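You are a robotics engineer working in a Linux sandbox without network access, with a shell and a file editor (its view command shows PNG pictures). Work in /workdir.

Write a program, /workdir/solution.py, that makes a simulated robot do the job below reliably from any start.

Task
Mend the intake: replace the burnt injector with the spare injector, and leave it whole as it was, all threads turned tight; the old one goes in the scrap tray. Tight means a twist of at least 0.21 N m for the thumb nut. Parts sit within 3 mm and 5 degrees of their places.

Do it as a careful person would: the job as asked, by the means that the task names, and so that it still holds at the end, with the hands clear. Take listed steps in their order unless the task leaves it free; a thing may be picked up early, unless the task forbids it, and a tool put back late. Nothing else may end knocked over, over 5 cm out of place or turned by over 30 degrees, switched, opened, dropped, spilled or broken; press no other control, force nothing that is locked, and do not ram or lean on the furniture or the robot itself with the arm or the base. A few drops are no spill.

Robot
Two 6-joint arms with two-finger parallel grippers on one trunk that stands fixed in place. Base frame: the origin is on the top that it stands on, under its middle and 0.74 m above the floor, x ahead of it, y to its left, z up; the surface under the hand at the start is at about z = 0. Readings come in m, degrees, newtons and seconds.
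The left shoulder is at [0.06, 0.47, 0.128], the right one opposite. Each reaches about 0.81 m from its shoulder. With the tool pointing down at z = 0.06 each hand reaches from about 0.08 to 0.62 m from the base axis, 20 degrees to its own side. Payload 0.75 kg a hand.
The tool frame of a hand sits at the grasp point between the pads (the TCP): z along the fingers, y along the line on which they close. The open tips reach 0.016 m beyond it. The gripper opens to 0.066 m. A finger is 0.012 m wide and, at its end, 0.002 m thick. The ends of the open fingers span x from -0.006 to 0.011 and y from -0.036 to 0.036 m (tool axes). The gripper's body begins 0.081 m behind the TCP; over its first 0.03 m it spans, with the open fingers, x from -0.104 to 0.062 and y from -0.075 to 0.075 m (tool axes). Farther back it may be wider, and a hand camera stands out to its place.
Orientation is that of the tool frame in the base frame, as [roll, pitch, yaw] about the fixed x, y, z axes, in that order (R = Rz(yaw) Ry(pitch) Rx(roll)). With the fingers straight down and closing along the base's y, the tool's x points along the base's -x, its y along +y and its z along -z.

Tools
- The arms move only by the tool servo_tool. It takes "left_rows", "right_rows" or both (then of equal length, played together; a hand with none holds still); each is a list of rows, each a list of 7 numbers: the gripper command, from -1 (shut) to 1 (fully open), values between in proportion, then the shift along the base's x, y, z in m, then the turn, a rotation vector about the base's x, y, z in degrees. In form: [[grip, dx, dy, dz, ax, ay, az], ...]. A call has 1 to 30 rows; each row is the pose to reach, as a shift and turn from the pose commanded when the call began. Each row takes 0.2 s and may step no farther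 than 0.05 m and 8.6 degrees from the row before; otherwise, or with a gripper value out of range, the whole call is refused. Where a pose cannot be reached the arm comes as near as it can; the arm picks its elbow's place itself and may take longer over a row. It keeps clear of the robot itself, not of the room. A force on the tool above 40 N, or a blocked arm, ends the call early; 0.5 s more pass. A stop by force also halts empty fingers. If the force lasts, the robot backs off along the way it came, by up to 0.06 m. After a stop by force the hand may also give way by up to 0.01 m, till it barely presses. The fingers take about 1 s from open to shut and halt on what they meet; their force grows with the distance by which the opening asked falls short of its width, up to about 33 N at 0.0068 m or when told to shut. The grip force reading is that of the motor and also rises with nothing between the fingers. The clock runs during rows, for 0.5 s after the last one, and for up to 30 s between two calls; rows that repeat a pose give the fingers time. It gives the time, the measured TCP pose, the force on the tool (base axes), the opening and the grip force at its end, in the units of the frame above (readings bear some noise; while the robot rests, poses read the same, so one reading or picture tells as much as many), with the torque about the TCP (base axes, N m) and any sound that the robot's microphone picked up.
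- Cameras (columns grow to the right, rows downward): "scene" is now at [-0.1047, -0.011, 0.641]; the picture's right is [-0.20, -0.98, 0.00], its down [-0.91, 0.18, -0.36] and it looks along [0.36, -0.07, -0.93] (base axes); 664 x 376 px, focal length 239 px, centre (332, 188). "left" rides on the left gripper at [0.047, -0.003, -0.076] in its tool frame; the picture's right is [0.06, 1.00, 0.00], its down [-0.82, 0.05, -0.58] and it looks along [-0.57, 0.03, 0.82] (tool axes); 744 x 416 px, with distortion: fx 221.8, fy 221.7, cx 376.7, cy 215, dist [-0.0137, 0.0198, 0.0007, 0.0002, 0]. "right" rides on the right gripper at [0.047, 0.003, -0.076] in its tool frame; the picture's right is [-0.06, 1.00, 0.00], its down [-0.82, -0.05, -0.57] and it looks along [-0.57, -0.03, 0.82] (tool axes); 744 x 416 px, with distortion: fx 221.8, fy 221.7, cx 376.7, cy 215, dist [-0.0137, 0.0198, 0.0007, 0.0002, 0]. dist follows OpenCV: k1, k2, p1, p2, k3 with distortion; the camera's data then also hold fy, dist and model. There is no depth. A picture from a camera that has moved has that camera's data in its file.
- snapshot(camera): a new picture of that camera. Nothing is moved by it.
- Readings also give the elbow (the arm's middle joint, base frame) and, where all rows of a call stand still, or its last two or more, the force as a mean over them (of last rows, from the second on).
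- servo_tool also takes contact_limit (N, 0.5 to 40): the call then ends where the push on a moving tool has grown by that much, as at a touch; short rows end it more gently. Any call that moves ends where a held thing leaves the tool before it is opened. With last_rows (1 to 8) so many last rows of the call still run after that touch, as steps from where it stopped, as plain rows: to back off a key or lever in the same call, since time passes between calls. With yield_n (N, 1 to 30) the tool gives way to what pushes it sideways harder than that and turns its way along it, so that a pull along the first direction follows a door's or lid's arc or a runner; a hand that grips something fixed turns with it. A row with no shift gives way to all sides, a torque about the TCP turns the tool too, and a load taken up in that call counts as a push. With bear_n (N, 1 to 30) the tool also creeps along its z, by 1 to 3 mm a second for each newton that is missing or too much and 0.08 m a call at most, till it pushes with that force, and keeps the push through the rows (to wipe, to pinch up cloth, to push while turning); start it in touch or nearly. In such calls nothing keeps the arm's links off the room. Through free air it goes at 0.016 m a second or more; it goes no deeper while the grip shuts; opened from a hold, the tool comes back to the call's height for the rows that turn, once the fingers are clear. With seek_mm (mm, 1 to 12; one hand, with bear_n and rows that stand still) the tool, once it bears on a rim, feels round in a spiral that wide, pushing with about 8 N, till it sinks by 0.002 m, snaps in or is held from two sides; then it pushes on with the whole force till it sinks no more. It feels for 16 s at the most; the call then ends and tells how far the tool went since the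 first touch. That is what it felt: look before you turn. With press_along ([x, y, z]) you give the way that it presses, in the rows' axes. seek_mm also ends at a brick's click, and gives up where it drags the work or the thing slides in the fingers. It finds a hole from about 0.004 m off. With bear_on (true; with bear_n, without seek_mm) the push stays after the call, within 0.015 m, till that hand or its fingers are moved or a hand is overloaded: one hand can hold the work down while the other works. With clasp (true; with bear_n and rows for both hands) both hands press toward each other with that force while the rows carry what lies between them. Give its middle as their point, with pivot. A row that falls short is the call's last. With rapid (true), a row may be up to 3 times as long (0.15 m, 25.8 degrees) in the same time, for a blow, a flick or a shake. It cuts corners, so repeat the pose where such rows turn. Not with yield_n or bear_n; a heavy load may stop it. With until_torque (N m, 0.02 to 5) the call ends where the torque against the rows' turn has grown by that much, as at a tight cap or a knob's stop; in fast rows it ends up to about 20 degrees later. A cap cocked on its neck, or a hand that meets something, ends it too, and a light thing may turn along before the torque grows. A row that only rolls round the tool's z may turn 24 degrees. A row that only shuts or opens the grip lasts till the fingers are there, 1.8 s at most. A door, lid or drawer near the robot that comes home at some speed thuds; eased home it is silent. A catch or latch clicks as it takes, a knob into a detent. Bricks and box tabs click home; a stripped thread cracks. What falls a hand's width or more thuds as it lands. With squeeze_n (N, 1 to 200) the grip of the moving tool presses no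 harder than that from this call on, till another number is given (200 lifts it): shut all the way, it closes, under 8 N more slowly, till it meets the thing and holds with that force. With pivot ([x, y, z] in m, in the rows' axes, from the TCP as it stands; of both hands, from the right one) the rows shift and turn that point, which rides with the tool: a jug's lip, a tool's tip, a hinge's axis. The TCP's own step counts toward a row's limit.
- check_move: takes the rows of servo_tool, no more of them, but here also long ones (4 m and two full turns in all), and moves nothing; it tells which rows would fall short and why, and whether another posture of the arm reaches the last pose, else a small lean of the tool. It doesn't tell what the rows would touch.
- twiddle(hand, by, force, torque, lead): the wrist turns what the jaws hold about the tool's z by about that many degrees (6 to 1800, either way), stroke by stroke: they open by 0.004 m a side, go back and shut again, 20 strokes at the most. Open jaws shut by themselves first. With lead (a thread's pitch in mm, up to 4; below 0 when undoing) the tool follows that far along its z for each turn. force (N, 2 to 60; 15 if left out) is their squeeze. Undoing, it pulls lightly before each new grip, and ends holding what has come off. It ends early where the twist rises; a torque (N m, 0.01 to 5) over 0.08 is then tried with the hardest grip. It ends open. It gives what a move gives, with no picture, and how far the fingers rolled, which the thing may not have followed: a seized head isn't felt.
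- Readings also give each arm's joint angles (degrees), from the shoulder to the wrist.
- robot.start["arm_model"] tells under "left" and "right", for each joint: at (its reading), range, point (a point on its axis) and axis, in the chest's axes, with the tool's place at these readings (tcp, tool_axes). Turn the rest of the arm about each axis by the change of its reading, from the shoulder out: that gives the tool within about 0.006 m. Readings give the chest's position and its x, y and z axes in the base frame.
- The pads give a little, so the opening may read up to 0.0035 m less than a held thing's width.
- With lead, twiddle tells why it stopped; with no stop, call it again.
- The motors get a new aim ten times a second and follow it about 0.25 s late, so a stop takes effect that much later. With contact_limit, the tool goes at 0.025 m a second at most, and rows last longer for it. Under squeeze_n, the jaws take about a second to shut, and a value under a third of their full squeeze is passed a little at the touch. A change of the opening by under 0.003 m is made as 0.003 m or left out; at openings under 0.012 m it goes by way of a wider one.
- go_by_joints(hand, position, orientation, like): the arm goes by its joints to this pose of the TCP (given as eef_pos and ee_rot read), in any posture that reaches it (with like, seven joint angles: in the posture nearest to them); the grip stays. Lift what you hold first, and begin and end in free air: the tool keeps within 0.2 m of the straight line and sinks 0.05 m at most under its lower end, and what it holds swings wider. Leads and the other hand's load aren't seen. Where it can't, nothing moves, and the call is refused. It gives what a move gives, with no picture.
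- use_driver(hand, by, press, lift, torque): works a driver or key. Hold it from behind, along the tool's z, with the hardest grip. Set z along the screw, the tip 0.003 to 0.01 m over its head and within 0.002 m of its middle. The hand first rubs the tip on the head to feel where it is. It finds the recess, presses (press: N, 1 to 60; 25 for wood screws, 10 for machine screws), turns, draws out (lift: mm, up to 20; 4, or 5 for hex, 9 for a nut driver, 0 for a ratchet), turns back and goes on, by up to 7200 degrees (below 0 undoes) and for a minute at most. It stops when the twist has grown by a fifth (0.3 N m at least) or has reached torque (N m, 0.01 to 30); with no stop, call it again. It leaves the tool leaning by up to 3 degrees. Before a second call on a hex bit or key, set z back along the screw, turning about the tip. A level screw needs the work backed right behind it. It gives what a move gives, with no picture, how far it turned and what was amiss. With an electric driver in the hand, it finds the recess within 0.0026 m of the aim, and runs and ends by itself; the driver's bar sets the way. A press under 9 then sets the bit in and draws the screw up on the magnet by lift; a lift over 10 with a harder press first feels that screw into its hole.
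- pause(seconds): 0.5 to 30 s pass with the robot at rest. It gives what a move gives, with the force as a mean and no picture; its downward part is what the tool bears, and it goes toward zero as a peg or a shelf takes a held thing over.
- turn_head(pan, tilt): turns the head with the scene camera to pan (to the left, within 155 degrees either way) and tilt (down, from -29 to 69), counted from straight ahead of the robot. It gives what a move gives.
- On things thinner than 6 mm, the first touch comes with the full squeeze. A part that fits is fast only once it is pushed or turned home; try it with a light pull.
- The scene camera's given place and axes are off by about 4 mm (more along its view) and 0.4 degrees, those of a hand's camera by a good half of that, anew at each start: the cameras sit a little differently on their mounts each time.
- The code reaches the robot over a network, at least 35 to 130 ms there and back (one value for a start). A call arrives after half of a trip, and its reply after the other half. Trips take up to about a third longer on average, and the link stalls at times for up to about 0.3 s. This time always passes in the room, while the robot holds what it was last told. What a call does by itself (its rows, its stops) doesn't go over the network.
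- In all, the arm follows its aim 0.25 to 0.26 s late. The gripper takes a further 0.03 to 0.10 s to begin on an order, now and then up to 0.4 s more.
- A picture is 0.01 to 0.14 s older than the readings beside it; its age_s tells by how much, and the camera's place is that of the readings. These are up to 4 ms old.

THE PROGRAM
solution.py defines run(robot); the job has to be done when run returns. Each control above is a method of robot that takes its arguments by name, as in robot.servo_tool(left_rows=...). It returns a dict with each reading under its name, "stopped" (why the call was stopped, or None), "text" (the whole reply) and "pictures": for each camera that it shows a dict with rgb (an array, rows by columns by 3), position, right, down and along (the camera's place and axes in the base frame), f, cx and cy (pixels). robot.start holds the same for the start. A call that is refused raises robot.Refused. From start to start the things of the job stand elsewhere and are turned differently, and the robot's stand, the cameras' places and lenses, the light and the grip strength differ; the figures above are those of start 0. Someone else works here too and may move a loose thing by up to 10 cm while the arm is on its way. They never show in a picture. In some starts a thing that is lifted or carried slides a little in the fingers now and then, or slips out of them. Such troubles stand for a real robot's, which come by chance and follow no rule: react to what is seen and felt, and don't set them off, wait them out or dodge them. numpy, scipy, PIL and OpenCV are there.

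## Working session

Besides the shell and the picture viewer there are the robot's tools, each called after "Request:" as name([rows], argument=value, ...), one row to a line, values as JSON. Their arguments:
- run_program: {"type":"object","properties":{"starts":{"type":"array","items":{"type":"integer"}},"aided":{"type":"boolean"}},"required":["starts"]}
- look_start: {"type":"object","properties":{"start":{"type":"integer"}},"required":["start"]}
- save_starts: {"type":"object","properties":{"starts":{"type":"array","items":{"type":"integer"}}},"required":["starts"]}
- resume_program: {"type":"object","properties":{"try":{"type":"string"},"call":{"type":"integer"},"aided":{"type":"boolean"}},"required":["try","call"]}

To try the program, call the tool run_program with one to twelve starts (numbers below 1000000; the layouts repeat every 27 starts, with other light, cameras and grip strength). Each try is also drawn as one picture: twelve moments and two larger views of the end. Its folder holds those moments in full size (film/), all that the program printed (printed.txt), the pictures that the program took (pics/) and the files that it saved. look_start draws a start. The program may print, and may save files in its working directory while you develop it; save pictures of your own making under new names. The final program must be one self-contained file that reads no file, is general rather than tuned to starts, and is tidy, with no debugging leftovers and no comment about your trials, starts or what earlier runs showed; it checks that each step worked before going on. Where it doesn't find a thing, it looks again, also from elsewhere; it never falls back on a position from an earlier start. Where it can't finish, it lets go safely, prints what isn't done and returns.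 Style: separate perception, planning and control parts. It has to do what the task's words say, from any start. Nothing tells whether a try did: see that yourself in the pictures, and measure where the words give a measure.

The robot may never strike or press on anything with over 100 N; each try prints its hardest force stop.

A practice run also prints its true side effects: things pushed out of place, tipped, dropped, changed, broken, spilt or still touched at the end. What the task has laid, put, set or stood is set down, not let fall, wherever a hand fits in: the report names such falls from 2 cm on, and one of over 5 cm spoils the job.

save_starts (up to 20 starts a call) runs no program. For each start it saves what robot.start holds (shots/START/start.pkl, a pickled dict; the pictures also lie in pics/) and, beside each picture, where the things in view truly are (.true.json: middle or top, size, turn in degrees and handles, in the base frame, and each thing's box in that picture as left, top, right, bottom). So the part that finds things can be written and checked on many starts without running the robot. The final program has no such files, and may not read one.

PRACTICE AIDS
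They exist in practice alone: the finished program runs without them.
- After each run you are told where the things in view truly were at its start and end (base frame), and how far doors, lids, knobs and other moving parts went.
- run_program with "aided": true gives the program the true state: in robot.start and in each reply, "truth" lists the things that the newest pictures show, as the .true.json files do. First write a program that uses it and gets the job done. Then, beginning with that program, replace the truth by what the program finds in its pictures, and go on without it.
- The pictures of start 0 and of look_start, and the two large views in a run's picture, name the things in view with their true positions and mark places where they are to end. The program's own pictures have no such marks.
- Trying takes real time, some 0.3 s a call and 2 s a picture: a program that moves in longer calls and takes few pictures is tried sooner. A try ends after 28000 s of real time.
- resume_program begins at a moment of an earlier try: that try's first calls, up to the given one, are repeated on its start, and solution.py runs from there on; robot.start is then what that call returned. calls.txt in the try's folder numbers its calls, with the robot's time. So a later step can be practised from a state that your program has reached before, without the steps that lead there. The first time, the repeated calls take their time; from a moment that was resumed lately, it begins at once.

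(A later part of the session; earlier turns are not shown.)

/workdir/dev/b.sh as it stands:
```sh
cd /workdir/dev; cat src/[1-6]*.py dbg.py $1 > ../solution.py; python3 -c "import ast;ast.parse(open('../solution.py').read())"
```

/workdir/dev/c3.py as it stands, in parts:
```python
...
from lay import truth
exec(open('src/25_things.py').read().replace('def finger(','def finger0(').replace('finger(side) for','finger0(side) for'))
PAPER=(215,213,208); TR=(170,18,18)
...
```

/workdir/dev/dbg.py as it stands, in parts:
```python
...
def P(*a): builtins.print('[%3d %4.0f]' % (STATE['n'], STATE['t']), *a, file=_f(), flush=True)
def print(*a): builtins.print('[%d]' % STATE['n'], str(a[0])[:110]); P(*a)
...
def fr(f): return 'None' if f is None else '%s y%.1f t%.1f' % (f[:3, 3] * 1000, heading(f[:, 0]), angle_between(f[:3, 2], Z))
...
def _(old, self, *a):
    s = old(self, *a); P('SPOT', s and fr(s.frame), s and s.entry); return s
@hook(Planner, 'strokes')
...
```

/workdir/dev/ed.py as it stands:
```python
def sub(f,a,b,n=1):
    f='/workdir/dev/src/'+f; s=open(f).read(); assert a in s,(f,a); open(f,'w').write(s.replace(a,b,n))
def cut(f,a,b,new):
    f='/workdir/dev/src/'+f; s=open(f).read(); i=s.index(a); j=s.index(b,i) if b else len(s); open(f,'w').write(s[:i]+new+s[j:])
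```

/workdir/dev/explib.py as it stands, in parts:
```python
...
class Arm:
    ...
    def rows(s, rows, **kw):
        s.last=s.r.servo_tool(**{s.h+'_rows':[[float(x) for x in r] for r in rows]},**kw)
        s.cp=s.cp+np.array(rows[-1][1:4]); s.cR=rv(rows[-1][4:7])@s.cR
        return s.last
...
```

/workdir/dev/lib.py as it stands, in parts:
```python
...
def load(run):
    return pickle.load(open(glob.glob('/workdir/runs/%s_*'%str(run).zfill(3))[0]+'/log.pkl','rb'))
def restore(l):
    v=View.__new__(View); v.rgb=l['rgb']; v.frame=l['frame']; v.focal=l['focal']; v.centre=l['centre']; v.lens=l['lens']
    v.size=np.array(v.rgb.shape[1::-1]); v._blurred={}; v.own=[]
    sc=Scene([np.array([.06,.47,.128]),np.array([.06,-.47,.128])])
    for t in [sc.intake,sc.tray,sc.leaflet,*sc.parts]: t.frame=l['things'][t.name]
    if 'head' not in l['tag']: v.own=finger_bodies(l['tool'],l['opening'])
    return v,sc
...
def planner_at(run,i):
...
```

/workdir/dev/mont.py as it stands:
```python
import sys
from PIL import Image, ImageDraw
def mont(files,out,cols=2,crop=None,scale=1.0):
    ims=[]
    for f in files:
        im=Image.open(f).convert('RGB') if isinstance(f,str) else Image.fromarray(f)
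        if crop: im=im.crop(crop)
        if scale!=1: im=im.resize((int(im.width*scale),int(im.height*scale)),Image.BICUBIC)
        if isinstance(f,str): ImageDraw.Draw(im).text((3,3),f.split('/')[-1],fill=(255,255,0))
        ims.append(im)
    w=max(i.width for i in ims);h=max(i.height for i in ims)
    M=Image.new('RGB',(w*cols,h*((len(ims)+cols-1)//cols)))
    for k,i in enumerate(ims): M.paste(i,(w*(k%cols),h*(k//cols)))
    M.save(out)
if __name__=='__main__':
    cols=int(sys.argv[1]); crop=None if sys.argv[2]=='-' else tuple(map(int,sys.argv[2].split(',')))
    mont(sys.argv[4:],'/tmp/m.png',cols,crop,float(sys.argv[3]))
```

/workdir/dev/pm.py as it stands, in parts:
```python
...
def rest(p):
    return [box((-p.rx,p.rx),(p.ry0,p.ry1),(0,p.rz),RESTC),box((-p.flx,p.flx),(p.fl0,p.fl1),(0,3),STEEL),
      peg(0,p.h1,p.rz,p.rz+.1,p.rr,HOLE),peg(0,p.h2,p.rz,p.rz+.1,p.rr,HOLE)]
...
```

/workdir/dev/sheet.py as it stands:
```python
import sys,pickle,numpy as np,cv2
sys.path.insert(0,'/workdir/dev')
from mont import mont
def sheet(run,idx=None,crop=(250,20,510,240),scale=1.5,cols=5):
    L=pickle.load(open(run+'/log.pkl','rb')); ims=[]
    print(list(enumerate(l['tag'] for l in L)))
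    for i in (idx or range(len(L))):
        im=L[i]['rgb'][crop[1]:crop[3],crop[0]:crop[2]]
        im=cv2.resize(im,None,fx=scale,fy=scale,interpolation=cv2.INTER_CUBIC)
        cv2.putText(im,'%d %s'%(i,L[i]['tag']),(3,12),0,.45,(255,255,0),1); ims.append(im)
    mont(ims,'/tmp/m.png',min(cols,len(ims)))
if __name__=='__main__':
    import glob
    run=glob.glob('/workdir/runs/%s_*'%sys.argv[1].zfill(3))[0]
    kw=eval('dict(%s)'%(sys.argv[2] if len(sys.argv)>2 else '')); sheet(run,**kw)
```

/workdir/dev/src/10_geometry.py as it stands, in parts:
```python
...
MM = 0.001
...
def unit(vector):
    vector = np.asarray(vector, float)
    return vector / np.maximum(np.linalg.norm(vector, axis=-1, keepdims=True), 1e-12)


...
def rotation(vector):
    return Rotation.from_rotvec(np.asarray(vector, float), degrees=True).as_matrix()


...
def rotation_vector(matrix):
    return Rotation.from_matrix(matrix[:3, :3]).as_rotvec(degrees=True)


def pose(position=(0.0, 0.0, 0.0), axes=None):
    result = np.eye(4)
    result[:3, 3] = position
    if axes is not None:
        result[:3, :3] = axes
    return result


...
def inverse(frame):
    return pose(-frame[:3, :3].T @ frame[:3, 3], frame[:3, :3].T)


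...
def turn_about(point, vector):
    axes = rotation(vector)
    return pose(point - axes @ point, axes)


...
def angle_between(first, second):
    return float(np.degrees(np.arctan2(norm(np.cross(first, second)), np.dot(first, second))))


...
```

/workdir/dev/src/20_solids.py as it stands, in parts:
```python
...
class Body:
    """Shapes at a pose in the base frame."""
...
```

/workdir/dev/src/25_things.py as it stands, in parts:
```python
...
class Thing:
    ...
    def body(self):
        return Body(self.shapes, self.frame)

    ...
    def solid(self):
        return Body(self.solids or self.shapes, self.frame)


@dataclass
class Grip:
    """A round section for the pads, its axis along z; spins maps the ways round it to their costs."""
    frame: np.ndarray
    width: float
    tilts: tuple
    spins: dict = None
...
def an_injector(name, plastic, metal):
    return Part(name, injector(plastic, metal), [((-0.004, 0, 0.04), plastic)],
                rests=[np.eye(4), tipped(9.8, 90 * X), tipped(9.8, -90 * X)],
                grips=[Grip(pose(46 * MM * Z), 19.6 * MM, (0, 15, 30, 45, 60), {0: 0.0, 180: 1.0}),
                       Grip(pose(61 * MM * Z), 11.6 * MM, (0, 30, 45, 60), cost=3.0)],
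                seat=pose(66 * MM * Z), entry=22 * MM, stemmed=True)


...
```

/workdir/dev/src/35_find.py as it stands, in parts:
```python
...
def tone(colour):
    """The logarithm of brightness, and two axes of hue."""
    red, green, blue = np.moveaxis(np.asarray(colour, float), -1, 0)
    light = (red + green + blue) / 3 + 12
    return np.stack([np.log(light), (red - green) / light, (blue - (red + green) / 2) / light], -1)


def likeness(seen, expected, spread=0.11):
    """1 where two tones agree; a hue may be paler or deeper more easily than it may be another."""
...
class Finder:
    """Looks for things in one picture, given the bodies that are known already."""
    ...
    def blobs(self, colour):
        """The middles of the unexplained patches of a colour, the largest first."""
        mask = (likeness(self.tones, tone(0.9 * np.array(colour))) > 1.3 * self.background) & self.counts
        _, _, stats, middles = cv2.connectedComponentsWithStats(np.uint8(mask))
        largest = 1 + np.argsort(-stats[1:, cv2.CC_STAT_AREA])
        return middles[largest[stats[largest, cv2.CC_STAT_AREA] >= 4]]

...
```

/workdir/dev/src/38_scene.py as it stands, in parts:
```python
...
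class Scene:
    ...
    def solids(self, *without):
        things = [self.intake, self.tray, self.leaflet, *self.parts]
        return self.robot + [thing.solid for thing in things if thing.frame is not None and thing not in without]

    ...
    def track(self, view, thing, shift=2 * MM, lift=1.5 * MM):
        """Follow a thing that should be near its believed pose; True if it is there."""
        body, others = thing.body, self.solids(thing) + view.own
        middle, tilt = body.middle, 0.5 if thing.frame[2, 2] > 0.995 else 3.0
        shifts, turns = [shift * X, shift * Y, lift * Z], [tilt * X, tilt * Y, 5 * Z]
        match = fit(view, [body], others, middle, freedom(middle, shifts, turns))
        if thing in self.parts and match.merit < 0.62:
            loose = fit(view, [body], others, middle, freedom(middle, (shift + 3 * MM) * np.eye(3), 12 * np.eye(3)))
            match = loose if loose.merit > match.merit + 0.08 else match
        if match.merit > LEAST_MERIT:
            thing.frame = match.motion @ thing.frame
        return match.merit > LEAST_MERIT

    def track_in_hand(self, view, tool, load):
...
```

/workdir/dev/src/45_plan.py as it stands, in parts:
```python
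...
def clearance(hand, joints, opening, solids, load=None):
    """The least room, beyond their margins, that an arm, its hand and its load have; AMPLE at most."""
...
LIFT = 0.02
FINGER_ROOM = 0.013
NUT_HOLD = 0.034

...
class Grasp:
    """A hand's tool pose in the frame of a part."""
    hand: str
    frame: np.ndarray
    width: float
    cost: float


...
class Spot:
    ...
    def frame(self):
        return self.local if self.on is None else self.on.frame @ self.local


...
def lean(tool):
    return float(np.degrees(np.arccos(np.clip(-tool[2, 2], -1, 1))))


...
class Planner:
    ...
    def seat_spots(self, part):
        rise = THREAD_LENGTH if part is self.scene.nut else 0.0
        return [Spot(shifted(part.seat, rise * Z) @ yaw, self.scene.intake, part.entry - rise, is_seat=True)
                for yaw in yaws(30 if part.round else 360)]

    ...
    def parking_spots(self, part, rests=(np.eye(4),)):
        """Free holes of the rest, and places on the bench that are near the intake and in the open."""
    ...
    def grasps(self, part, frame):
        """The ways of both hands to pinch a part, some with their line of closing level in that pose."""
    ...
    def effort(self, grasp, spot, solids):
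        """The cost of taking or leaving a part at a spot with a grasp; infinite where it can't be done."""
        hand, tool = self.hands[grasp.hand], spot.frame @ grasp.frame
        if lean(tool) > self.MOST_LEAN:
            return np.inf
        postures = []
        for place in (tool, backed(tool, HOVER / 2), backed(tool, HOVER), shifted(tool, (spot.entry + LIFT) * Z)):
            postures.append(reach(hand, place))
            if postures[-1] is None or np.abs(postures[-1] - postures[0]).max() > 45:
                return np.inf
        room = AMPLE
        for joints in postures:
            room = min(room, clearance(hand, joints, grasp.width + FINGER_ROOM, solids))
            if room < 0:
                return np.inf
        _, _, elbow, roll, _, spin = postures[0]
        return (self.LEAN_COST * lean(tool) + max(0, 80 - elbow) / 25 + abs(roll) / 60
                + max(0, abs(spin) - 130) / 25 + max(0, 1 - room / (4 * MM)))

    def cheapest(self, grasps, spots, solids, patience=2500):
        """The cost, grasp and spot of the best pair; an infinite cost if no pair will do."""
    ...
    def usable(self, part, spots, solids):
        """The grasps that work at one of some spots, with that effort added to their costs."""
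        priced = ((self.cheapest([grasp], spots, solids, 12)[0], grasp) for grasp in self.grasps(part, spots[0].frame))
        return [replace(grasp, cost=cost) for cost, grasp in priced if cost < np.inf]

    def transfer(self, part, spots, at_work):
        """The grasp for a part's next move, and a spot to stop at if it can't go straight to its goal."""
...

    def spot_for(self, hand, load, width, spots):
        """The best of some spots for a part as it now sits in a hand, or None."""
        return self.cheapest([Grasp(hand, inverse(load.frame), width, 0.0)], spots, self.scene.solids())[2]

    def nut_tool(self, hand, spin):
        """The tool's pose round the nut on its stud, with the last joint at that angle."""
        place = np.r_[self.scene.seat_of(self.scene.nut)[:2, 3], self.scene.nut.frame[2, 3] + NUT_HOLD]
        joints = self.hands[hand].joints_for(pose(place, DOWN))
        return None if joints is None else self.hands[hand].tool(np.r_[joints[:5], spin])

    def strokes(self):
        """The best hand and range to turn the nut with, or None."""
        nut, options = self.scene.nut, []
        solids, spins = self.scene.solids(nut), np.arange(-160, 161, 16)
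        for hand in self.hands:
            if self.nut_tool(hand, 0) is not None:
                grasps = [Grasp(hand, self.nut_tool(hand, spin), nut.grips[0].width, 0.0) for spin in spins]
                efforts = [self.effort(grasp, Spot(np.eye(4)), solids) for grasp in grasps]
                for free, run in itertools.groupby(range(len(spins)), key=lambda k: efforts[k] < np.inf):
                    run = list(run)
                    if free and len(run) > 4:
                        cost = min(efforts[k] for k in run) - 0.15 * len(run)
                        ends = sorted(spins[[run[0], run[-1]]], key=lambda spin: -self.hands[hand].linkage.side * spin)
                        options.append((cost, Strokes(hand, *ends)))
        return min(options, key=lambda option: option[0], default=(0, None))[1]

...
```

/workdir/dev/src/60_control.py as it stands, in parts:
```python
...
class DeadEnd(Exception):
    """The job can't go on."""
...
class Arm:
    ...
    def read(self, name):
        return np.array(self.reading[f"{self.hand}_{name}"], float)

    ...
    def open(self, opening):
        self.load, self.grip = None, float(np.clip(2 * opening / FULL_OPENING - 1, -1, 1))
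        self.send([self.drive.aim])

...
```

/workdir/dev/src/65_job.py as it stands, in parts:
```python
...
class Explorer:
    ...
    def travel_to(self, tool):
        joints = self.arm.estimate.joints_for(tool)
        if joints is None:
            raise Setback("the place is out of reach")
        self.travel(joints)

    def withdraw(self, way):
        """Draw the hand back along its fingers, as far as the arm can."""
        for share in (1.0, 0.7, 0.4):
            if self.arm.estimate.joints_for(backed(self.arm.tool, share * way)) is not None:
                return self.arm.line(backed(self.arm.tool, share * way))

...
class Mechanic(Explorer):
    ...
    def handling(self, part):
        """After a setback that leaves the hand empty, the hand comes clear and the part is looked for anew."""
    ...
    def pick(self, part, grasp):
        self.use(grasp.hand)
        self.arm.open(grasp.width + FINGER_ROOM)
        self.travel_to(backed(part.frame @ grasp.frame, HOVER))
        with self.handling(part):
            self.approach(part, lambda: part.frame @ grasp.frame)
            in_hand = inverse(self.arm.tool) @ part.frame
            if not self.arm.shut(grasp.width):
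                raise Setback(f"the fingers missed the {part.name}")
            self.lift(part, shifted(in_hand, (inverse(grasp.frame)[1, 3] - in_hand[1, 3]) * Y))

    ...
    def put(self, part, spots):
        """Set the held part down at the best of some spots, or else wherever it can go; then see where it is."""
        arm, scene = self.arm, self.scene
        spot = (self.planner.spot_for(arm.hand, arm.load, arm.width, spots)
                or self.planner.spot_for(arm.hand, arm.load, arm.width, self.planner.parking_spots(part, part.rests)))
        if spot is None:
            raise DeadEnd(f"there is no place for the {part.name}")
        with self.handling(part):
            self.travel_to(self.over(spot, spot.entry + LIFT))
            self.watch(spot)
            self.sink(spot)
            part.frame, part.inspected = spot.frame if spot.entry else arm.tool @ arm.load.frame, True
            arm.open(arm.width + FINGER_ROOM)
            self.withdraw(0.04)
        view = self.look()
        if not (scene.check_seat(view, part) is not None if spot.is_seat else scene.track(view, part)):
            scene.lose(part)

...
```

```bash
cd /workdir/dev; python3 - <<'EOF'
from ed import *
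sub('25_things.py','''        return Body(self.solids or self.shapes, self.frame)
''','''        return Body(self.solids or self.shapes, self.frame)

    def level(self):
        """Take a slight lean out of the pose: it shows poorly, and a thing at rest has one of a few leans."""
        axis = self.frame[:3, 2]
        error = min((angle_between(axis, Z) - angle_between(rest[:3, 2], Z) for rest in self.rests), key=abs)
        if abs(error) < 5:
            self.frame = turn_about(self.body.middle, error * unit(np.cross(axis, Z))) @ self.frame
''')
sub('38_scene.py','''            thing.frame = match.motion @ thing.frame
        return''','''            thing.frame = match.motion @ thing.frame
            thing.level()
        return''')
sub('25_things.py','''                       Grip(pose(61 * MM * Z), 11.6 * MM, (0, 30, 45, 60), cost=3.0)],''','''                       Grip(pose(61 * MM * Z), 11.6 * MM, (0, 30, 45, 60, 90), cost=3.0),
                       Grip(pose(15 * MM * Z), 13.2 * MM, (90, 110), cost=3.0)],''')
sub('45_plan.py','''    """A hand's tool pose in the frame of a part."""
    hand: str
    frame: np.ndarray
    width: float
    cost: float
''','''    """A hand's tool pose in the frame of a part, and how much wider than the part its fingers open."""
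    hand: str
    frame: np.ndarray
    width: float
    cost: float = 0.0
    room: float = FINGER_ROOM

    @property
    def narrowed(self):
        return replace(self, room=LEAST_FINGER_ROOM, cost=self.cost + 1.5)
''')
sub('45_plan.py',"FINGER_ROOM = 0.013\n","FINGER_ROOM, LEAST_FINGER_ROOM = 0.013, 0.007\n")
sub('45_plan.py',"clearance(hand, joints, grasp.width + FINGER_ROOM, solids))","clearance(hand, joints, grasp.width + grasp.room, solids))")
sub('45_plan.py','''        priced = ((self.cheapest([grasp], spots, solids, 12)[0], grasp) for grasp in self.grasps(part, spots[0].frame))
        return [replace(grasp, cost=cost) for cost, grasp in priced if cost < np.inf]
''','''        priced = (self.cheapest([grasp, grasp.narrowed], spots, solids, 16) for grasp in self.grasps(part, spots[0].frame))
        return [replace(grasp, cost=cost) for cost, grasp, _ in priced if grasp]
''')
sub('45_plan.py',"Grasp(hand, inverse(load.frame), width, 0.0)","Grasp(hand, inverse(load.frame), width)")
sub('45_plan.py',"nut.grips[0].width, 0.0) for spin","nut.grips[0].width) for spin")
sub('65_job.py',"self.arm.open(grasp.width + FINGER_ROOM)","self.arm.open(grasp.width + grasp.room)")
EOF
cat > t7.py <<'EOF'
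from lib import *
import time
pl,sc,L=planner_at('022_start23',27); p=sc.spare
def show(p,goal):
  for k in range(4):
    t0=time.time(); g,s=pl.transfer(p,goal(),'left')
    if g is None: print('none'); break
    print(g.hand,g.width,g.room,'cost %.1f lean %.0f'%(g.cost,lean(p.frame@g.frame)), 'stop',s and ((s.frame[:3,3]*1000).round(),round(s.frame[2,2],2),round(lean(s.frame@g.frame)),s.entry),'%.1fs'%(time.time()-t0))
    if s is None: break
    p.frame=s.frame
show(p,lambda:pl.seat_spots(p))
EOF
python3 t7.py
```

```text
left 0.0132 0.013 cost 3.1 lean 1 stop (array([420., 320.,  10.]), np.float64(0.0), 2, 0.0) 3.9s
left 0.0116 0.013 cost 8.2 lean 45 stop None 2.6s
```

```bash
cd /workdir/dev; python3 - <<'EOF'
from ed import *
cut('45_plan.py',"    def spot_for(","    def nut_tool",'''    def spot_for(self, hand, load, width, spots):
        """The grasp that a part now sits in, and the best of some spots for it; None if none will do."""
        grasp = Grasp(hand, inverse(load.frame), width)
        cost, grasp, spot = self.cheapest([grasp, grasp.narrowed], spots, self.scene.solids())
        return (grasp, spot) if cost < np.inf else None

''')
cut('65_job.py',"        spot = (self.planner.spot_for","        with self.handling(part):\n            self.travel_to(self.over",'''        choice = (self.planner.spot_for(arm.hand, arm.load, arm.width, spots)
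                  or self.planner.spot_for(arm.hand, arm.load, arm.width, self.planner.parking_spots(part, part.rests)))
        if choice is None:
            raise DeadEnd(f"there is no place for the {part.name}")
        grasp, spot = choice
''')
sub('65_job.py',"            arm.open(arm.width + FINGER_ROOM)\n            self.withdraw(0.04)\n        view","            arm.open(grasp.width + grasp.room)\n            self.withdraw(0.04)\n        view")
s=open('dbg.py').read()
s=s.replace("s = old(self, *a); P('SPOT', s and fr(s.frame), s and s.entry); return s","r = old(self, *a); s = r and r[1]; P('SPOT', s and fr(s.frame), s and s.entry, s and 'lean %.0f' % lean(s.frame @ r[0].frame)); return r")
open('dbg.py','w').write(s)
EOF
cat > mis.py <<'EOF'

import random as _r, os as _os
_rng = _r.Random(_os.urandom(8))
MIS = dict(part=_rng.choice(MIS_PARTS), carry=_rng.choice([1, 2]), phase=_rng.choice(['lift', 'travel', 'over']), done=False, n=0, last=None, calls=0)
if 'injector' in MIS['part']: MIS['carry'] = 1
def MISCHIEF(spy, name, k):
    m = STATE['m']
    if MIS['done'] or name != 'servo_tool' or not (m and m.arm and m.arm.load): return
    if next(p.name for p in m.scene.parts if p.shapes is m.arm.load.shapes) != MIS['part']: return
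    if m.arm.load is not MIS['last']: MIS['last'] = m.arm.load; MIS['n'] += 1; MIS['calls'] = 0
    MIS['calls'] += 1
    if MIS['n'] != MIS['carry'] or MIS['calls'] != dict(lift=1, travel=2, over=3)[MIS['phase']]: return
    MIS['done'] = True; key = m.arm.hand + '_rows'; rows = k[key]
    cut = 0 if MIS['phase'] == 'over' else _rng.randrange(len(rows) // 3, len(rows))
    print('DROP %s carry %d %s row %d/%d' % (MIS['part'], MIS['carry'], MIS['phase'], cut, len(rows)))
    new = rows[:cut + 1] + [[0.5] + rows[cut][1:]] * 3 + [[-1.0] + rows[cut][1:]] * 2
    spy._r.servo_tool(**{key: new[-30:]}) if len(new) <= 30 else None
    base = np.array(rows[cut][1:]); Rb = rotation(base[3:])
    return {key: [[-1.0, *(np.array(r[1:4]) - base[:3]).tolist(), *rotation_vector(rotation(r[4:]) @ Rb.T).tolist()] for r in rows[cut:]]} if len(new) <= 30 else None
EOF
(echo "MIS_PARTS=['fuel cap']"; cat mis.py) > /tmp/x.py; sh b.sh /tmp/x.py
```

```text
(no output)
```

Request:
run_program(starts=[23,7,9,11,12,13], aided=true)

```text
start 23: the program ran to its end; ended at 450 s after 317 calls; force stops 0; side effects: none; picture: runs/023_start23/film.png
truly, at the start (base frame, m): spare injector middle [0.168, 0.196, 0.009], turned 47.0 degrees; fuel cap middle [0.12, 0.095, 0.133], turned -90.0 degrees; thumb nut middle [0.12, 0.064, 0.143], turned -90.0 degrees; burnt injector middle [0.113, 0.1, 0.1], turned -90.0 degrees; intake scrap top [0.044, -0.171, 0.004], turned -55.0 degrees
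truly, at the end (base frame, m): spare injector middle [0.125, 0.355, 0.038], turned 138.0 degrees; fuel cap middle [0.249, 0.271, 0.012], turned -135.0 degrees; thumb nut middle [0.12, 0.29, 0.02], turned -179.0 degrees; burnt injector middle [0.032, -0.146, 0.038], turned 155.0 degrees
[214] Setback while trying to fit the spare injector: the fingers missed the spare injector.
[228] Setback while trying to fit the spare injector: the fingers missed the spare injector.
[243] Setback while trying to fit the spare injector: the fingers missed the spare injector.
[258] Setback while trying to fit the spare injector: the fingers missed the spare injector.
[273] Setback while trying to fit the spare injector: the fingers missed the spare injector.
[288] Setback while trying to fit the spare injector: the fingers missed the spare injector.
[302] Setback while trying to fit the spare injector: the fingers missed the spare injector.
[316] Setback while trying to fit the spare injector: the fingers missed the spare injector.
[316] Stopped: could not fit the spare injector. Not done: fit the spare injector and the fuel cap; turn the thumb n

start 7: the program ran to its end; ended at 589 s after 296 calls; force stops 0; side effects: none; picture: runs/023_start7/film.png
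truly, at the start (base frame, m): spare injector middle [0.136, 0.142, 0.034], turned -102.0 degrees; fuel cap middle [0.12, 0.045, 0.133], turned -90.0 degrees; thumb nut middle [0.12, 0.014, 0.143], turned -90.0 degrees; burnt injector middle [0.113, 0.05, 0.1], turned -90.0 degrees; intake scrap top [0.103, -0.255, 0.004], turned -58.0 degrees; injector change leaflet middle [0.342, -0.073, 0.133], turned -97.0 degrees; scrap tray middle [0.103, -0.255, 0.023], turned -58.0 degrees
truly, at the end (base frame, m): spare injector middle [0.113, 0.05, 0.1], turned -90.0 degrees; fuel cap middle [0.232, 0.149, 0.011], turned 3.0 degrees; thumb nut middle [0.12, 0.24, 0.02], turned -179.0 degrees; burnt injector middle [0.106, -0.259, 0.038], turned 32.0 degrees; intake scrap top [0.103, -0.255, 0.004], turned -58.0 degrees
[197] DROP fuel cap carry 2 travel row 5/16
[200] Setback while trying to fit the fuel cap: the part slipped out of the fingers.
[294] Stopped: the fuel cap is nowhere to be seen. Not done: fit the spare injector and the fuel cap; turn the thumb

start 9: the program ran to its end; ended at 383 s after 242 calls; force stops 0; side effects: none; picture: runs/023_start9/film.png
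truly, at the start (base frame, m): spare injector middle [0.148, 0.172, 0.034], turned 131.0 degrees; fuel cap middle [0.12, 0.045, 0.133], turned -90.0 degrees; thumb nut middle [0.12, 0.014, 0.143], turned -90.0 degrees; burnt injector middle [0.113, 0.05, 0.1], turned -90.0 degrees; intake scrap top [0.169, -0.175, 0.004], turned -87.0 degrees; injector change leaflet middle [0.403, 0.099, 0.133], turned -96.0 degrees; scrap tray middle [0.169, -0.175, 0.023], turned -87.0 degrees
truly, at the end (base frame, m): spare injector middle [0.113, 0.05, 0.1], turned -91.0 degrees; fuel cap middle [0.238, 0.161, 0.013], turned -142.0 degrees; thumb nut middle [0.12, 0.24, 0.02], turned -135.0 degrees; burnt injector middle [0.165, -0.168, 0.038], turned -145.0 degrees; intake scrap top [0.169, -0.175, 0.004], turned -87.0 degrees
[215] DROP fuel cap carry 2 travel row 4/12
[218] Setback while trying to fit the fuel cap: the part slipped out of the fingers.
[224] Setback while trying to fit the fuel cap: no hand can take the fuel cap.
[226] Setback while trying to fit the fuel cap: no hand can take the fuel cap.
[228] Setback while trying to fit the fuel cap: no hand can take the fuel cap.
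[230] Setback while trying to fit the fuel cap: no hand can take the fuel cap.
[232] Setback while trying to fit the fuel cap: no hand can take the fuel cap.
[234] Setback while trying to fit the fuel cap: no hand can take the fuel cap.
[236] Setback while trying to fit the fuel cap: no hand can take the fuel cap.
[238] Setback while trying to fit the fuel cap: no hand can take the fuel cap.
[240] Setback while trying to fit the fuel cap: no hand can take the fuel cap.
[240] Stopped: could not fit the fuel cap. Not done: fit the spare injector and the fuel cap; turn the thumb nut on

start 11: the program ran to its end; ended at 518 s after 367 calls; force stops 0; side effects: none; picture: runs/023_start11/film.png
truly, at the start (base frame, m): spare injector middle [0.241, 0.185, 0.034], turned -39.0 degrees; fuel cap middle [0.12, 0.045, 0.133], turned -90.0 degrees; thumb nut middle [0.12, 0.014, 0.143], turned -90.0 degrees; burnt injector middle [0.113, 0.05, 0.1], turned -90.0 degrees; intake scrap top [0.062, -0.206, 0.004], turned -103.0 degrees; injector change leaflet middle [0.294, -0.067, 0.133], turned -88.0 degrees; scrap tray middle [0.062, -0.206, 0.023], turned -103.0 degrees
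truly, at the end (base frame, m): spare injector middle [0.113, 0.05, 0.1], turned -90.0 degrees; fuel cap middle [0.12, 0.045, 0.133], turned -90.0 degrees; thumb nut middle [0.12, 0.014, 0.143], turned 160.0 degrees; burnt injector middle [0.054, -0.204, 0.038], turned -103.0 degrees; intake scrap top [0.062, -0.206, 0.004], turned -103.0 degrees
[104] DROP fuel cap carry 1 lift row 3/9
[364] The intake is mended.

start 12: the program ran to its end; ended at 346 s after 220 calls; force stops 0; side effects: none; picture: runs/023_start12/film.png
truly, at the start (base frame, m): spare injector middle [0.162, 0.151, 0.034], turned 35.0 degrees; fuel cap middle [0.12, 0.045, 0.133], turned -90.0 degrees; thumb nut middle [0.12, 0.014, 0.143], turned -90.0 degrees; burnt injector middle [0.113, 0.05, 0.1], turned -90.0 degrees; intake scrap top [0.22, -0.219, 0.004], turned -88.0 degrees; injector change leaflet middle [0.329, 0.157, 0.133], turned -98.0 degrees; scrap tray middle [0.22, -0.219, 0.023], turned -88.0 degrees
truly, at the end (base frame, m): spare injector middle [0.113, 0.05, 0.1], turned -90.0 degrees; fuel cap middle [-0.066, 0.19, 0.011], turned 55.0 degrees; thumb nut middle [0.12, 0.24, 0.02], turned -175.0 degrees; burnt injector middle [0.215, -0.213, 0.038], turned -148.0 degrees; intake scrap top [0.22, -0.219, 0.004], turned -88.0 degrees; injector change leaflet middle [0.329, 0.157, 0.133], turned -98.0 degrees; scrap tray middle [0.22, -0.219, 0.023], turned -88.0 degrees
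[198] Setback while trying to fit the fuel cap: the part slipped out of the fingers.
[203] Setback while trying to fit the fuel cap: no hand can take the fuel cap.
[205] Setback while trying to fit the fuel cap: no hand can take the fuel cap.
[207] Setback while trying to fit the fuel cap: no hand can take the fuel cap.
[209] Setback while trying to fit the fuel cap: no hand can take the fuel cap.
[211] Setback while trying to fit the fuel cap: no hand can take the fuel cap.
[213] Setback while trying to fit the fuel cap: no hand can take the fuel cap.
[215] Setback while trying to fit the fuel cap: no hand can take the fuel cap.
[217] Setback while trying to fit the fuel cap: no hand can take the fuel cap.
[219] Setback while trying to fit the fuel cap: no hand can take the fuel cap.
[219] Stopped: could not fit the fuel cap. Not done: fit the spare injector and the fuel cap; turn the thumb nut on

start 13: the program ran to its end; ended at 867 s after 390 calls; force stops 0; side effects: none; picture: runs/023_start13/film.png
truly, at the start (base frame, m): spare injector middle [0.093, 0.036, 0.034], turned -63.0 degrees; fuel cap middle [0.03, 0.105, 0.133], turned 90.0 degrees; thumb nut middle [0.03, 0.136, 0.143], turned 90.0 degrees; burnt injector middle [0.037, 0.1, 0.1], turned 90.0 degrees; intake scrap top [0.111, 0.254, 0.004], turned 74.0 degrees; scrap tray middle [0.111, 0.254, 0.023], turned 74.0 degrees
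truly, at the end (base frame, m): spare injector middle [0.037, 0.1, 0.1], turned 90.0 degrees; fuel cap middle [-0.092, 0.058, 0.012], turned 93.0 degrees; thumb nut middle [-0.053, 0.281, 0.016], turned 41.0 degrees; burnt injector middle [0.113, 0.261, 0.038], turned 164.0 degrees; intake scrap top [0.111, 0.254, 0.004], turned 74.0 degrees
[149] DROP fuel cap carry 1 lift row 4/8
[152] Setback while trying to set the fuel cap aside: the part slipped out of the fingers.
[245] Setback while trying to fit the fuel cap: the fuel cap isn't where it was.
[387] Stopped: the fuel cap is nowhere to be seen. Not done: fit the spare injector and the fuel cap; turn the thumb
```

```bash
cd /workdir/dev; for s in 12 9 7 13; do echo == $s; grep -B4 -A9 -m1 "Setback" ../runs/023_start$s/dbg.txt | grep -v "look#" | cut -c1-190; done; echo; grep -A12 -m1 "TRANSFER spare" ../runs/023_start23/dbg.txt | grep -E "TRANSFER|shut|SPOT"|cut -c1-150;  grep -E "TRANSFER spare|shut|SPOT|inhand" ../runs/023_start23/dbg.txt | tail -26 | head -14 | cut -c1-170
```

```text
== 12
[194  285]   shut True 20.5 33.2 [-19.9 236.4  22.2]
[195  287] SPOT [117.3  49.4 120.9] y-0.2 t0.0 0.018000000000000002 lean 0
[196  291]   STOP stopped in row 10 (left hand): the held thing left the tool; the commanded pose is now the
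[196  291]   TEXT ['heard: thud']
[198  294] Setback while trying to fit the fuel cap: the part slipped out of the fingers.
[199  294]   find#38 fuel cap True [-82.9 193.   11.9] y-37.2 t94.5 0.84/131 0.33/124 0.32/139 0.29/136 0.31/131 TRUE [-66. 190.  11.] y55.0 t88
[203  302]   track fuel cap True [-83.6 192.7  11.9] y-123.7 t90.0 0.71/188 TRUE [-66. 190.  11.] y55.0 t88
[203  302]   find#39 fuel cap True [-83.6 192.7  11.9] y-123.7 t90.0 0.71/183 0.27/179 0.21/142 0.24/161 0.26/157 0.71/188 TRUE [-66. 190.  11.] y55.0 t88
[203  302] TRANSFER fuel cap None stop None 0.0s
[203  302] Setback while trying to fit the fuel cap: no hand can take the fuel cap.
[205  307]   track fuel cap True [-84.1 192.3  12. ] y56.8 t90.0 0.70/186 TRUE [-66. 190.  11.] y55.0 t88
== 9
[211  312]   track fuel cap True [217.8 281.6   2.2] y1.6 t0.0 0.77/144 TRUE [223. 276.  12.] y-88.0 t0
[214  315]   shut True 20.4 32.9 [218.  279.2  25.8]
[215  318] SPOT [111.8  50.2 121. ] y0.1 t0.0 0.018000000000000002 lean 0
[215  318] DROP fuel cap carry 2 travel row 4/12
[218  326] Setback while trying to fit the fuel cap: the part slipped out of the fingers.
[219  326]   find#38 fuel cap False None 0.20/75 0.07/92 0.17/62 0.23/65 0.10/59 TRUE [238. 161.  13.] y-142.0 t155
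[221  330]   find#39 fuel cap True [231.9 163.5  -0. ] y-54.1 t0.0 0.78/72 0.53/72 0.79/76 0.52/82 0.54/80 TRUE [238. 161.  13.] y-142.0 t155
[224  336]   track fuel cap True [229.8 162.4  27.1] y124.6 t155.4 0.49/149 0.87/163 TRUE [238. 161.  13.] y-142.0 t155
[224  336]   find#40 fuel cap True [229.8 162.4  27.1] y124.6 t155.4 0.45/157 0.41/185 0.25/194 0.26/198 0.23/185 0.49/149 0.87/163 TRUE [238. 161.  13.] y-142.0 t155
[224  336] TRANSFER fuel cap None stop None 0.0s
[224  336] Setback while trying to fit the fuel cap: no hand can take the fuel cap.
== 7
[195  294]   track fuel cap True [260.3 239.7  -0.2] y90.0 t0.0 0.81/166 TRUE [264. 239.  12.] y0.0 t0
[196  296]   shut True 20.4 32.6 [261.6 239.6  20.7]
[197  298] SPOT [122.   51.1 121. ] y0.1 t0.0 0.018000000000000002 lean 0
[197  298] DROP fuel cap carry 2 travel row 5/16
[200  309] Setback while trying to fit the fuel cap: the part slipped out of the fingers.
[201  309]   find#38 fuel cap True [ 259.1 -274.    10.9] y127.7 t89.8 0.65/19 0.43/25 0.58/17 0.06/59 0.01/55 TRUE [232. 149.  11.] y3.0 t88
[206  325]   find#39 fuel cap False [ 259.1 -274.    10.9] y127.7 t89.8 0.00/124 0.00/126 0.00/148 0.00/135 0.00/168 TRUE [232. 149.  11.] y3.0 t88
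[208  332]   find#40 fuel cap False [ 259.1 -274.    10.9] y127.7 t89.8 0.16/122 0.13/105 0.13/119 0.13/151 0.17/90 TRUE [232. 149.  11.] y3.0 t88
[210  340]   find#41 fuel cap False [ 259.1 -274.    10.9] y127.7 t89.8 0.00/104 0.00/91 0.00/102 0.00/99 0.00/100 TRUE [232. 149.  11.] y3.0 t88
[212  343]   find#42 fuel cap True [231.6 138.   10.6] y109.9 t88.1 0.42/61 0.50/54 0.46/60 0.83/58 0.44/70 TRUE [232. 149.  11.] y3.0 t88
== 13
[145  186]   track fuel cap True [ 26.   96.2 121.9] y179.8 t0.0 0.45/122 0.46/131 TRUE [ 30. 105. 133.] y90.0 t0
[149  191]   shut True 20.4 33.2 [ 25.8 100.9 142.4]
[149  191] DROP fuel cap carry 1 lift row 4/8
[152  199] Setback while trying to set the fuel cap aside: the part slipped out of the fingers.
[153  199]   track fuel cap True [ 26.   95.6 121.6] y-179.4 t0.0 0.68/102 TRUE [ 30. 104. 133.] y91.0 t1
[153  199]   find#27 fuel cap True [ 26.   95.6 121.6] y-179.4 t0.0 0.67/102 0.28/116 0.49/34 0.47/39 0.49/46 0.68/102 TRUE [ 30. 104. 133.] y91.0 t1
[153  199] TRANSFER fuel cap ('left', 'lean 30', 'yaw -89', 0.022, np.float64(2.6)) stop None 0.3s
[157  210]   track fuel cap True [ 26.2  95.4 121.1] y-179.2 t0.0 0.57/156 0.56/158 TRUE [ 30. 104. 133.] y91.0 t1
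[160  213]   track fuel cap True [ 26.1  95.3 121.5] y-179.2 t0.0 0.63/167 TRUE [ 30. 104. 133.] y91.0 t1

[142  214] TRANSFER spare injector ('left', 'lean 0', 'yaw -44', 0.0132, np.float64(3.1)) stop [380.  320.    9.8] y135.0 t90.0 5.6s
[156  240]   shut True 14.4 32.7 [166.7 217.7  22.9]
[157  242] SPOT [380.  320.    9.8] y135.0 t90.0 0.0 lean 2
[156  240]   shut True 14.4 32.7 [166.7 217.7  22.9]
[157  242] SPOT [380.  320.    9.8] y135.0 t90.0 0.0 lean 2
[159  246]   inhand True 0.49/116 0.51/118 [0.4 0.  0.1] [-0.1 -0.3 -0.2] [379.9 320.4  27.8] y135.5 t89.6 TRUE [402. 335.  22.] y135.0 t90
[161  248]   inhand True 0.50/116 0.52/118 [ 0. -0. -0.] [-0.2 -0.  -0.1] [381.  319.7  15. ] y135.1 t89.8 TRUE [403. 334.   9.] y136.0 t90
[169  255] TRANSFER spare injector ('left', 'lean 45', 'yaw -135', 0.0116, np.float64(7.7)) stop None 3.8s
[181  278]   shut True 10.6 33.5 [429.5 368.1  23.1]
[182  280] SPOT None None None
[182  280] SPOT [128.3 355.    4.1] y-135.2 t0.0 0.016 lean 45
[184  286]   inhand True 0.39/60 0.42/60 [-0.9 -0.1 -0.4] [-2.  -2.   2.1] [129.9 353.2  40. ] y-137.9 t2.8 TRUE [127. 354.  74.] y135.0 t1
[186  287]   inhand True 0.39/59 0.43/57 [-0.2 -0.  -0.1] [-0.  -0.2  0.1] [128.1 355.3  25.4] y-135.3 t0.6 TRUE [125. 355.  60.] y138.0 t3
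[200  300] TRANSFER spare injector ('left', 'lean 0', 'yaw -131', 0.0196, np.float64(0.1)) stop None 1.1s
[212  315]   shut False 10.6 33.3 [125.6 354.1  85.2]
[215  318] TRANSFER spare injector ('left', 'lean 0', 'yaw -132', 0.0196, np.float64(0.1)) stop None 1.3s
[226  333]   shut False 10.6 32.9 [124.8 353.6  84. ]
```

```bash
cd /workdir/dev; sed -n '/^\[200 /,/^\[214 /p' ../runs/023_start23/dbg.txt | cut -c1-200; sed -n 203,213p ../runs/023_start23/calls.txt | cut -c1-250; grep -E "Setback|find#|TRANSFER|SPOT" ../runs/023_start13/dbg.txt | sed -n '12,34p' | cut -c1-170;  grep -E "find#" ../runs/023_start7/dbg.txt | tail -n +9 | head -8| cut -c1-170
```

```text
[200  300]   look#38 0.57/109 True [0.1 0.6 0. ] [0.1 0.1 0. ]
[200  300]   track spare injector True [128.1 355.9   4.9] y-131.4 t0.0 0.69/140 TRUE [124. 355.  38.] y138.0 t0
[200  300] TRANSFER spare injector ('left', 'lean 0', 'yaw -131', 0.0196, np.float64(0.1)) stop None 1.1s
[203  306]   look#39 0.80/207 True [0.9 0.4 0.2] [ 0.  -0.5  0. ]
[203  306]   track spare injector True [127.8 355.2   4.4] y-132.2 t0.0 0.72/128 TRUE [124. 355.  38.] y138.0 t0
[206  309]   look#40 0.72/154 True [ 0.1 -0.1  0.1] [-0.1 -0.2  0.3]
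[206  309]   track spare injector True [127.8 355.2   4.5] y-132.5 t0.0 0.77/143 TRUE [124. 355.  38.] y138.0 t0
[207  311]   TEXT ["left hand out of reach, approached as far as the arm can: row 1 (row 1: the arm would meet the robot's body; short by 0.005 m and 0.0 degrees)"]
[208  311]   look#41 0.74/164 True [ 0. -0. -0.] [-0.1 -0.2  0.1]
[208  311]   track spare injector True [127.6 355.1   4.4] y-132.5 t0.0 0.75/149 TRUE [124. 355.  38.] y138.0 t0
[209  312]   TEXT ["left hand out of reach, approached as far as the arm can: row 1 (row 1: the arm would meet the robot's body; short by 0.007 m and 0.0 degrees)"]
[210  313]   TEXT ["left hand out of reach, approached as far as the arm can: row 1 (row 1: the arm would meet the robot's body; short by 0.007 m and 0.0 degrees)"]
[211  314]   TEXT ["left hand out of reach, approached as far as the arm can: row 1 (row 1: the arm would meet the robot's body; short by 0.007 m and 0.0 degrees)"]
[212  315]   shut False 10.6 33.3 [125.6 354.1  85.2]
[214  318] Setback while trying to fit the spare injector: the fingers missed the spare injector.
203 306.4 s snapshot
204 307.9 s servo_tool
205 309.3 s servo_tool
206 309.4 s snapshot
207 310.8 s servo_tool
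208 311.0 s snapshot
209 312.5 s servo_tool
210 313.3 s servo_tool
211 314.2 s servo_tool
212 315.4 s servo_tool
213 316.6 s servo_tool
[192  262] SPOT [107.3 249.7   4. ] y-106.5 t0.0 0.0 lean 0
[207  283]   find#40 spare injector True [95.2 35.6  0.5] y27.3 t0.0 0.66/139 0.25/159 0.19/141 0.64/140 0.36/140 0.67/142 TRUE [93. 36. 34.] y-63.0 t0
[207  283] TRANSFER spare injector ('left', 'lean 0', 'yaw -3', 0.0116, np.float64(3.0)) stop None 1.9s
[218  304] SPOT [26.  96.1 66. ] y-179.9 t0.0 0.022 lean 0
[239  330] TRANSFER fuel cap ('left', 'lean 30', 'yaw -90', 0.022, np.float64(3.4)) stop None 2.2s
[245  348] Setback while trying to fit the fuel cap: the fuel cap isn't where it was.
[246  348]   find#48 fuel cap False None 0.05/132 0.10/121 0.06/119 0.00/0 0.00/0 TRUE [-92.  58.  12.] y93.0 t0
[248  352]   find#49 fuel cap False None 0.09/94 0.06/70 0.10/70 0.08/84 0.10/63 TRUE [-92.  58.  12.] y93.0 t0
[251  357]   find#50 fuel cap True [-95.3  49.4  -0.1] y-177.0 t0.0 0.41/107 0.66/128 0.29/128 0.32/123 0.26/133 TRUE [-92.  58.  12.] y93.0 t0
[253  362]   find#51 fuel cap True [-95.3  49.6  -0.1] y-177.0 t0.0 0.69/130 0.82/130 0.05/71 0.34/134 0.10/74 TRUE [-92.  58.  12.] y93.0 t0
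[256  375]   find#52 fuel cap True [-97.1  50.2  -0. ] y-177.2 t0.0 0.75/175 0.48/148 0.44/157 0.23/162 0.31/165 TRUE [-92.  58.  12.] y93.0 t0
[258  382]   find#53 fuel cap True [-95.8  49.9  -0.1] y-177.0 t0.0 0.73/137 0.83/145 0.27/165 0.31/165 0.36/143 TRUE [-92.  58.  12.] y93.0 t0
[260  390]   find#54 fuel cap True [-96.2  49.1  -0.1] y-176.8 t0.0 0.41/110 0.67/143 0.27/125 0.36/114 0.31/137 TRUE [-92.  58.  12.] y93.0 t0
[262  396]   find#55 fuel cap True [-97.   50.4  -0.1] y-177.4 t0.0 0.76/175 0.48/149 0.24/164 0.41/165 0.29/167 TRUE [-92.  58.  12.] y93.0 t0
[265  409]   find#56 fuel cap True [-95.3  49.8  -0.1] y-177.1 t0.0 0.66/130 0.80/126 0.06/65 0.03/75 0.12/82 TRUE [-92.  58.  12.] y93.0 t0
[268  424]   find#57 fuel cap True [-96.2  50.   -0. ] y-177.1 t0.0 0.83/141 0.72/131 0.39/173 0.29/171 0.29/141 TRUE [-92.  58.  12.] y93.0 t0
[272  438]   find#58 fuel cap True [-10.4 -44.5  22.7] y-112.8 t180.0 0.00/0 0.00/0 0.00/0 0.56/18 0.48/15 TRUE [-92.  58.  12.] y93.0 t0
[278  455]   find#60 fuel cap False [-10.4 -44.5  22.7] y-112.8 t180.0 0.01/37 0.01/47 0.00/0 0.00/0 0.00/0 TRUE [-92.  58.  12.] y93.0 t0
[281  464]   find#61 fuel cap True [-95.9  50.6  -0.1] y-177.7 t0.0 0.58/63 0.31/71 0.34/78 0.49/59 0.38/70 TRUE [-92.  58.  12.] y93.0 t0
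[283  469]   find#62 fuel cap True [-95.7  49.2  -0.1] y-176.9 t0.0 0.60/125 0.24/114 0.33/127 0.26/117 0.24/95 TRUE [-92.  58.  12.] y93.0 t0
[285  473]   find#63 fuel cap True [-92.1  48.8  -0. ] y-176.4 t0.0 0.94/46 0.90/55 0.53/60 0.48/59 0.49/69 TRUE [-92.  58.  12.] y93.0 t0
[289  489]   find#64 fuel cap True [-97.4  49.8  -0. ] y-177.5 t0.0 0.73/186 0.47/149 0.24/161 0.31/158 0.32/162 TRUE [-92.  58.  12.] y93.0 t0
[292  501]   find#65 fuel cap True [-95.2  49.8  -0.1] y-177.3 t0.0 0.69/131 0.83/131 0.04/71 0.06/69 0.28/134 TRUE [-92.  58.  12.] y93.0 t0
[210  340]   find#41 fuel cap False [ 259.1 -274.    10.9] y127.7 t89.8 0.00/104 0.00/91 0.00/102 0.00/99 0.00/100 TRUE [232. 149.  11.] y3.0 t88
[212  343]   find#42 fuel cap True [231.6 138.   10.6] y109.9 t88.1 0.42/61 0.50/54 0.46/60 0.83/58 0.44/70 TRUE [232. 149.  11.] y3.0 t88
[216  355]   find#43 fuel cap False [231.6 138.   10.6] y109.9 t88.1 0.16/83 0.10/79 0.11/108 0.13/108 0.22/77 TRUE [232. 149.  11.] y3.0 t88
[218  362]   find#44 fuel cap False [231.6 138.   10.6] y109.9 t88.1 0.00/0 0.00/0 0.00/0 0.00/0 0.00/0 TRUE [232. 149.  11.] y3.0 t88
[221  370]   find#45 fuel cap False [231.6 138.   10.6] y109.9 t88.1 0.08/85 0.00/0 0.00/0 0.00/0 0.00/0 TRUE [232. 149.  11.] y3.0 t88
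[223  375]   find#46 fuel cap False None 0.02/29 0.06/92 0.00/11 0.14/20 0.00/14 TRUE [232. 149.  11.] y3.0 t88
[225  382]   find#47 fuel cap True [ 256.6 -263.3   22.7] y-176.2 t180.0 0.00/0 0.00/0 0.67/8 0.63/9 0.56/10 TRUE [232. 149.  11.] y3.0 t88
[229  396]   find#48 fuel cap False [ 256.6 -263.3   22.7] y-176.2 t180.0 0.00/122 0.01/113 0.00/118 0.00/130 0.00/125 TRUE [232. 149.  11.] y3.0 t88
```

```bash
cd /workdir/dev; python3 -c "
import sys; sys.path.insert(0,'.')
from sheet import sheet
sheet('/workdir/runs/023_start7',idx=[38,42,43,44,45,46],crop=(40,0,664,376),scale=0.9,cols=3)" >/dev/null
```

```text
(no output)
```

View /tmp/m.png

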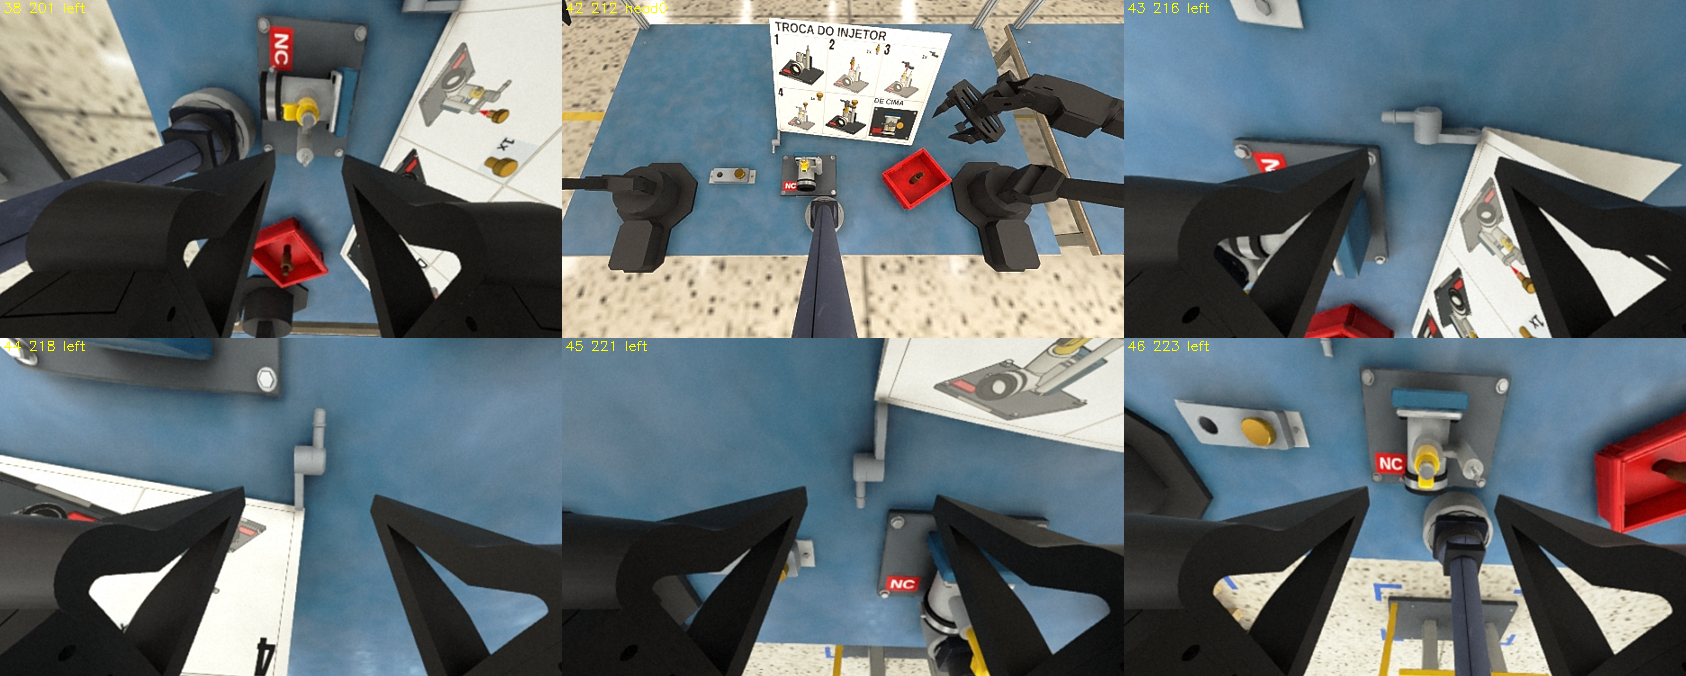

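```bash
cd /workdir/dev; cat > t8.py <<'EOF'
from lib import *
import time
run,name,idx=sys.argv[1],sys.argv[2],eval(sys.argv[3])
pl,sc0,L=planner_at(run,0); ims=[]
for i in idx:
    v,sc=restore(L[i]); sc.bench=sc0.bench; th=getattr(sc,name); th.frame=None
    f=Finder(v,sc.solids(th)+v.own); col=th.telltales[0][1]
    mask=(likeness(f.tones,tone(0.9*np.array(col)))>1.3*f.background)
    im=v.rgb.copy(); im[mask]=im[mask]//2+np.uint8([127,0,127])
    b=f.blobs(col)
    for p in b[:12]: cv2.circle(im,tuple(map(int,p)),4,(0,255,0),-1)
    ims.append(cv2.resize(im,(744,416)))
mont(ims,'/tmp/m.png',2)
EOF
python3 t8.py 023_start7 cap '[43,44,45,38]'
```

```text
Traceback (most recent call last):
  File "/workdir/dev/t8.py", line 4, in <module>
    pl,sc0,L=planner_at(run,0); ims=[]
             ~~~~~~~~~~^^^^^^^
  File "/workdir/dev/lib.py", line 25, in planner_at
    for p in sc.parts[:3]: p.frame=sc.seat_of(p)
                                   ~~~~~~~~~~^^^
  File "<string>", line 897, in seat_of
ValueError: matmul: Input operand 0 does not have enough dimensions (has 0, gufunc core with signature (n?,k),(k,m?)->(n?,m?) requires 1)
```

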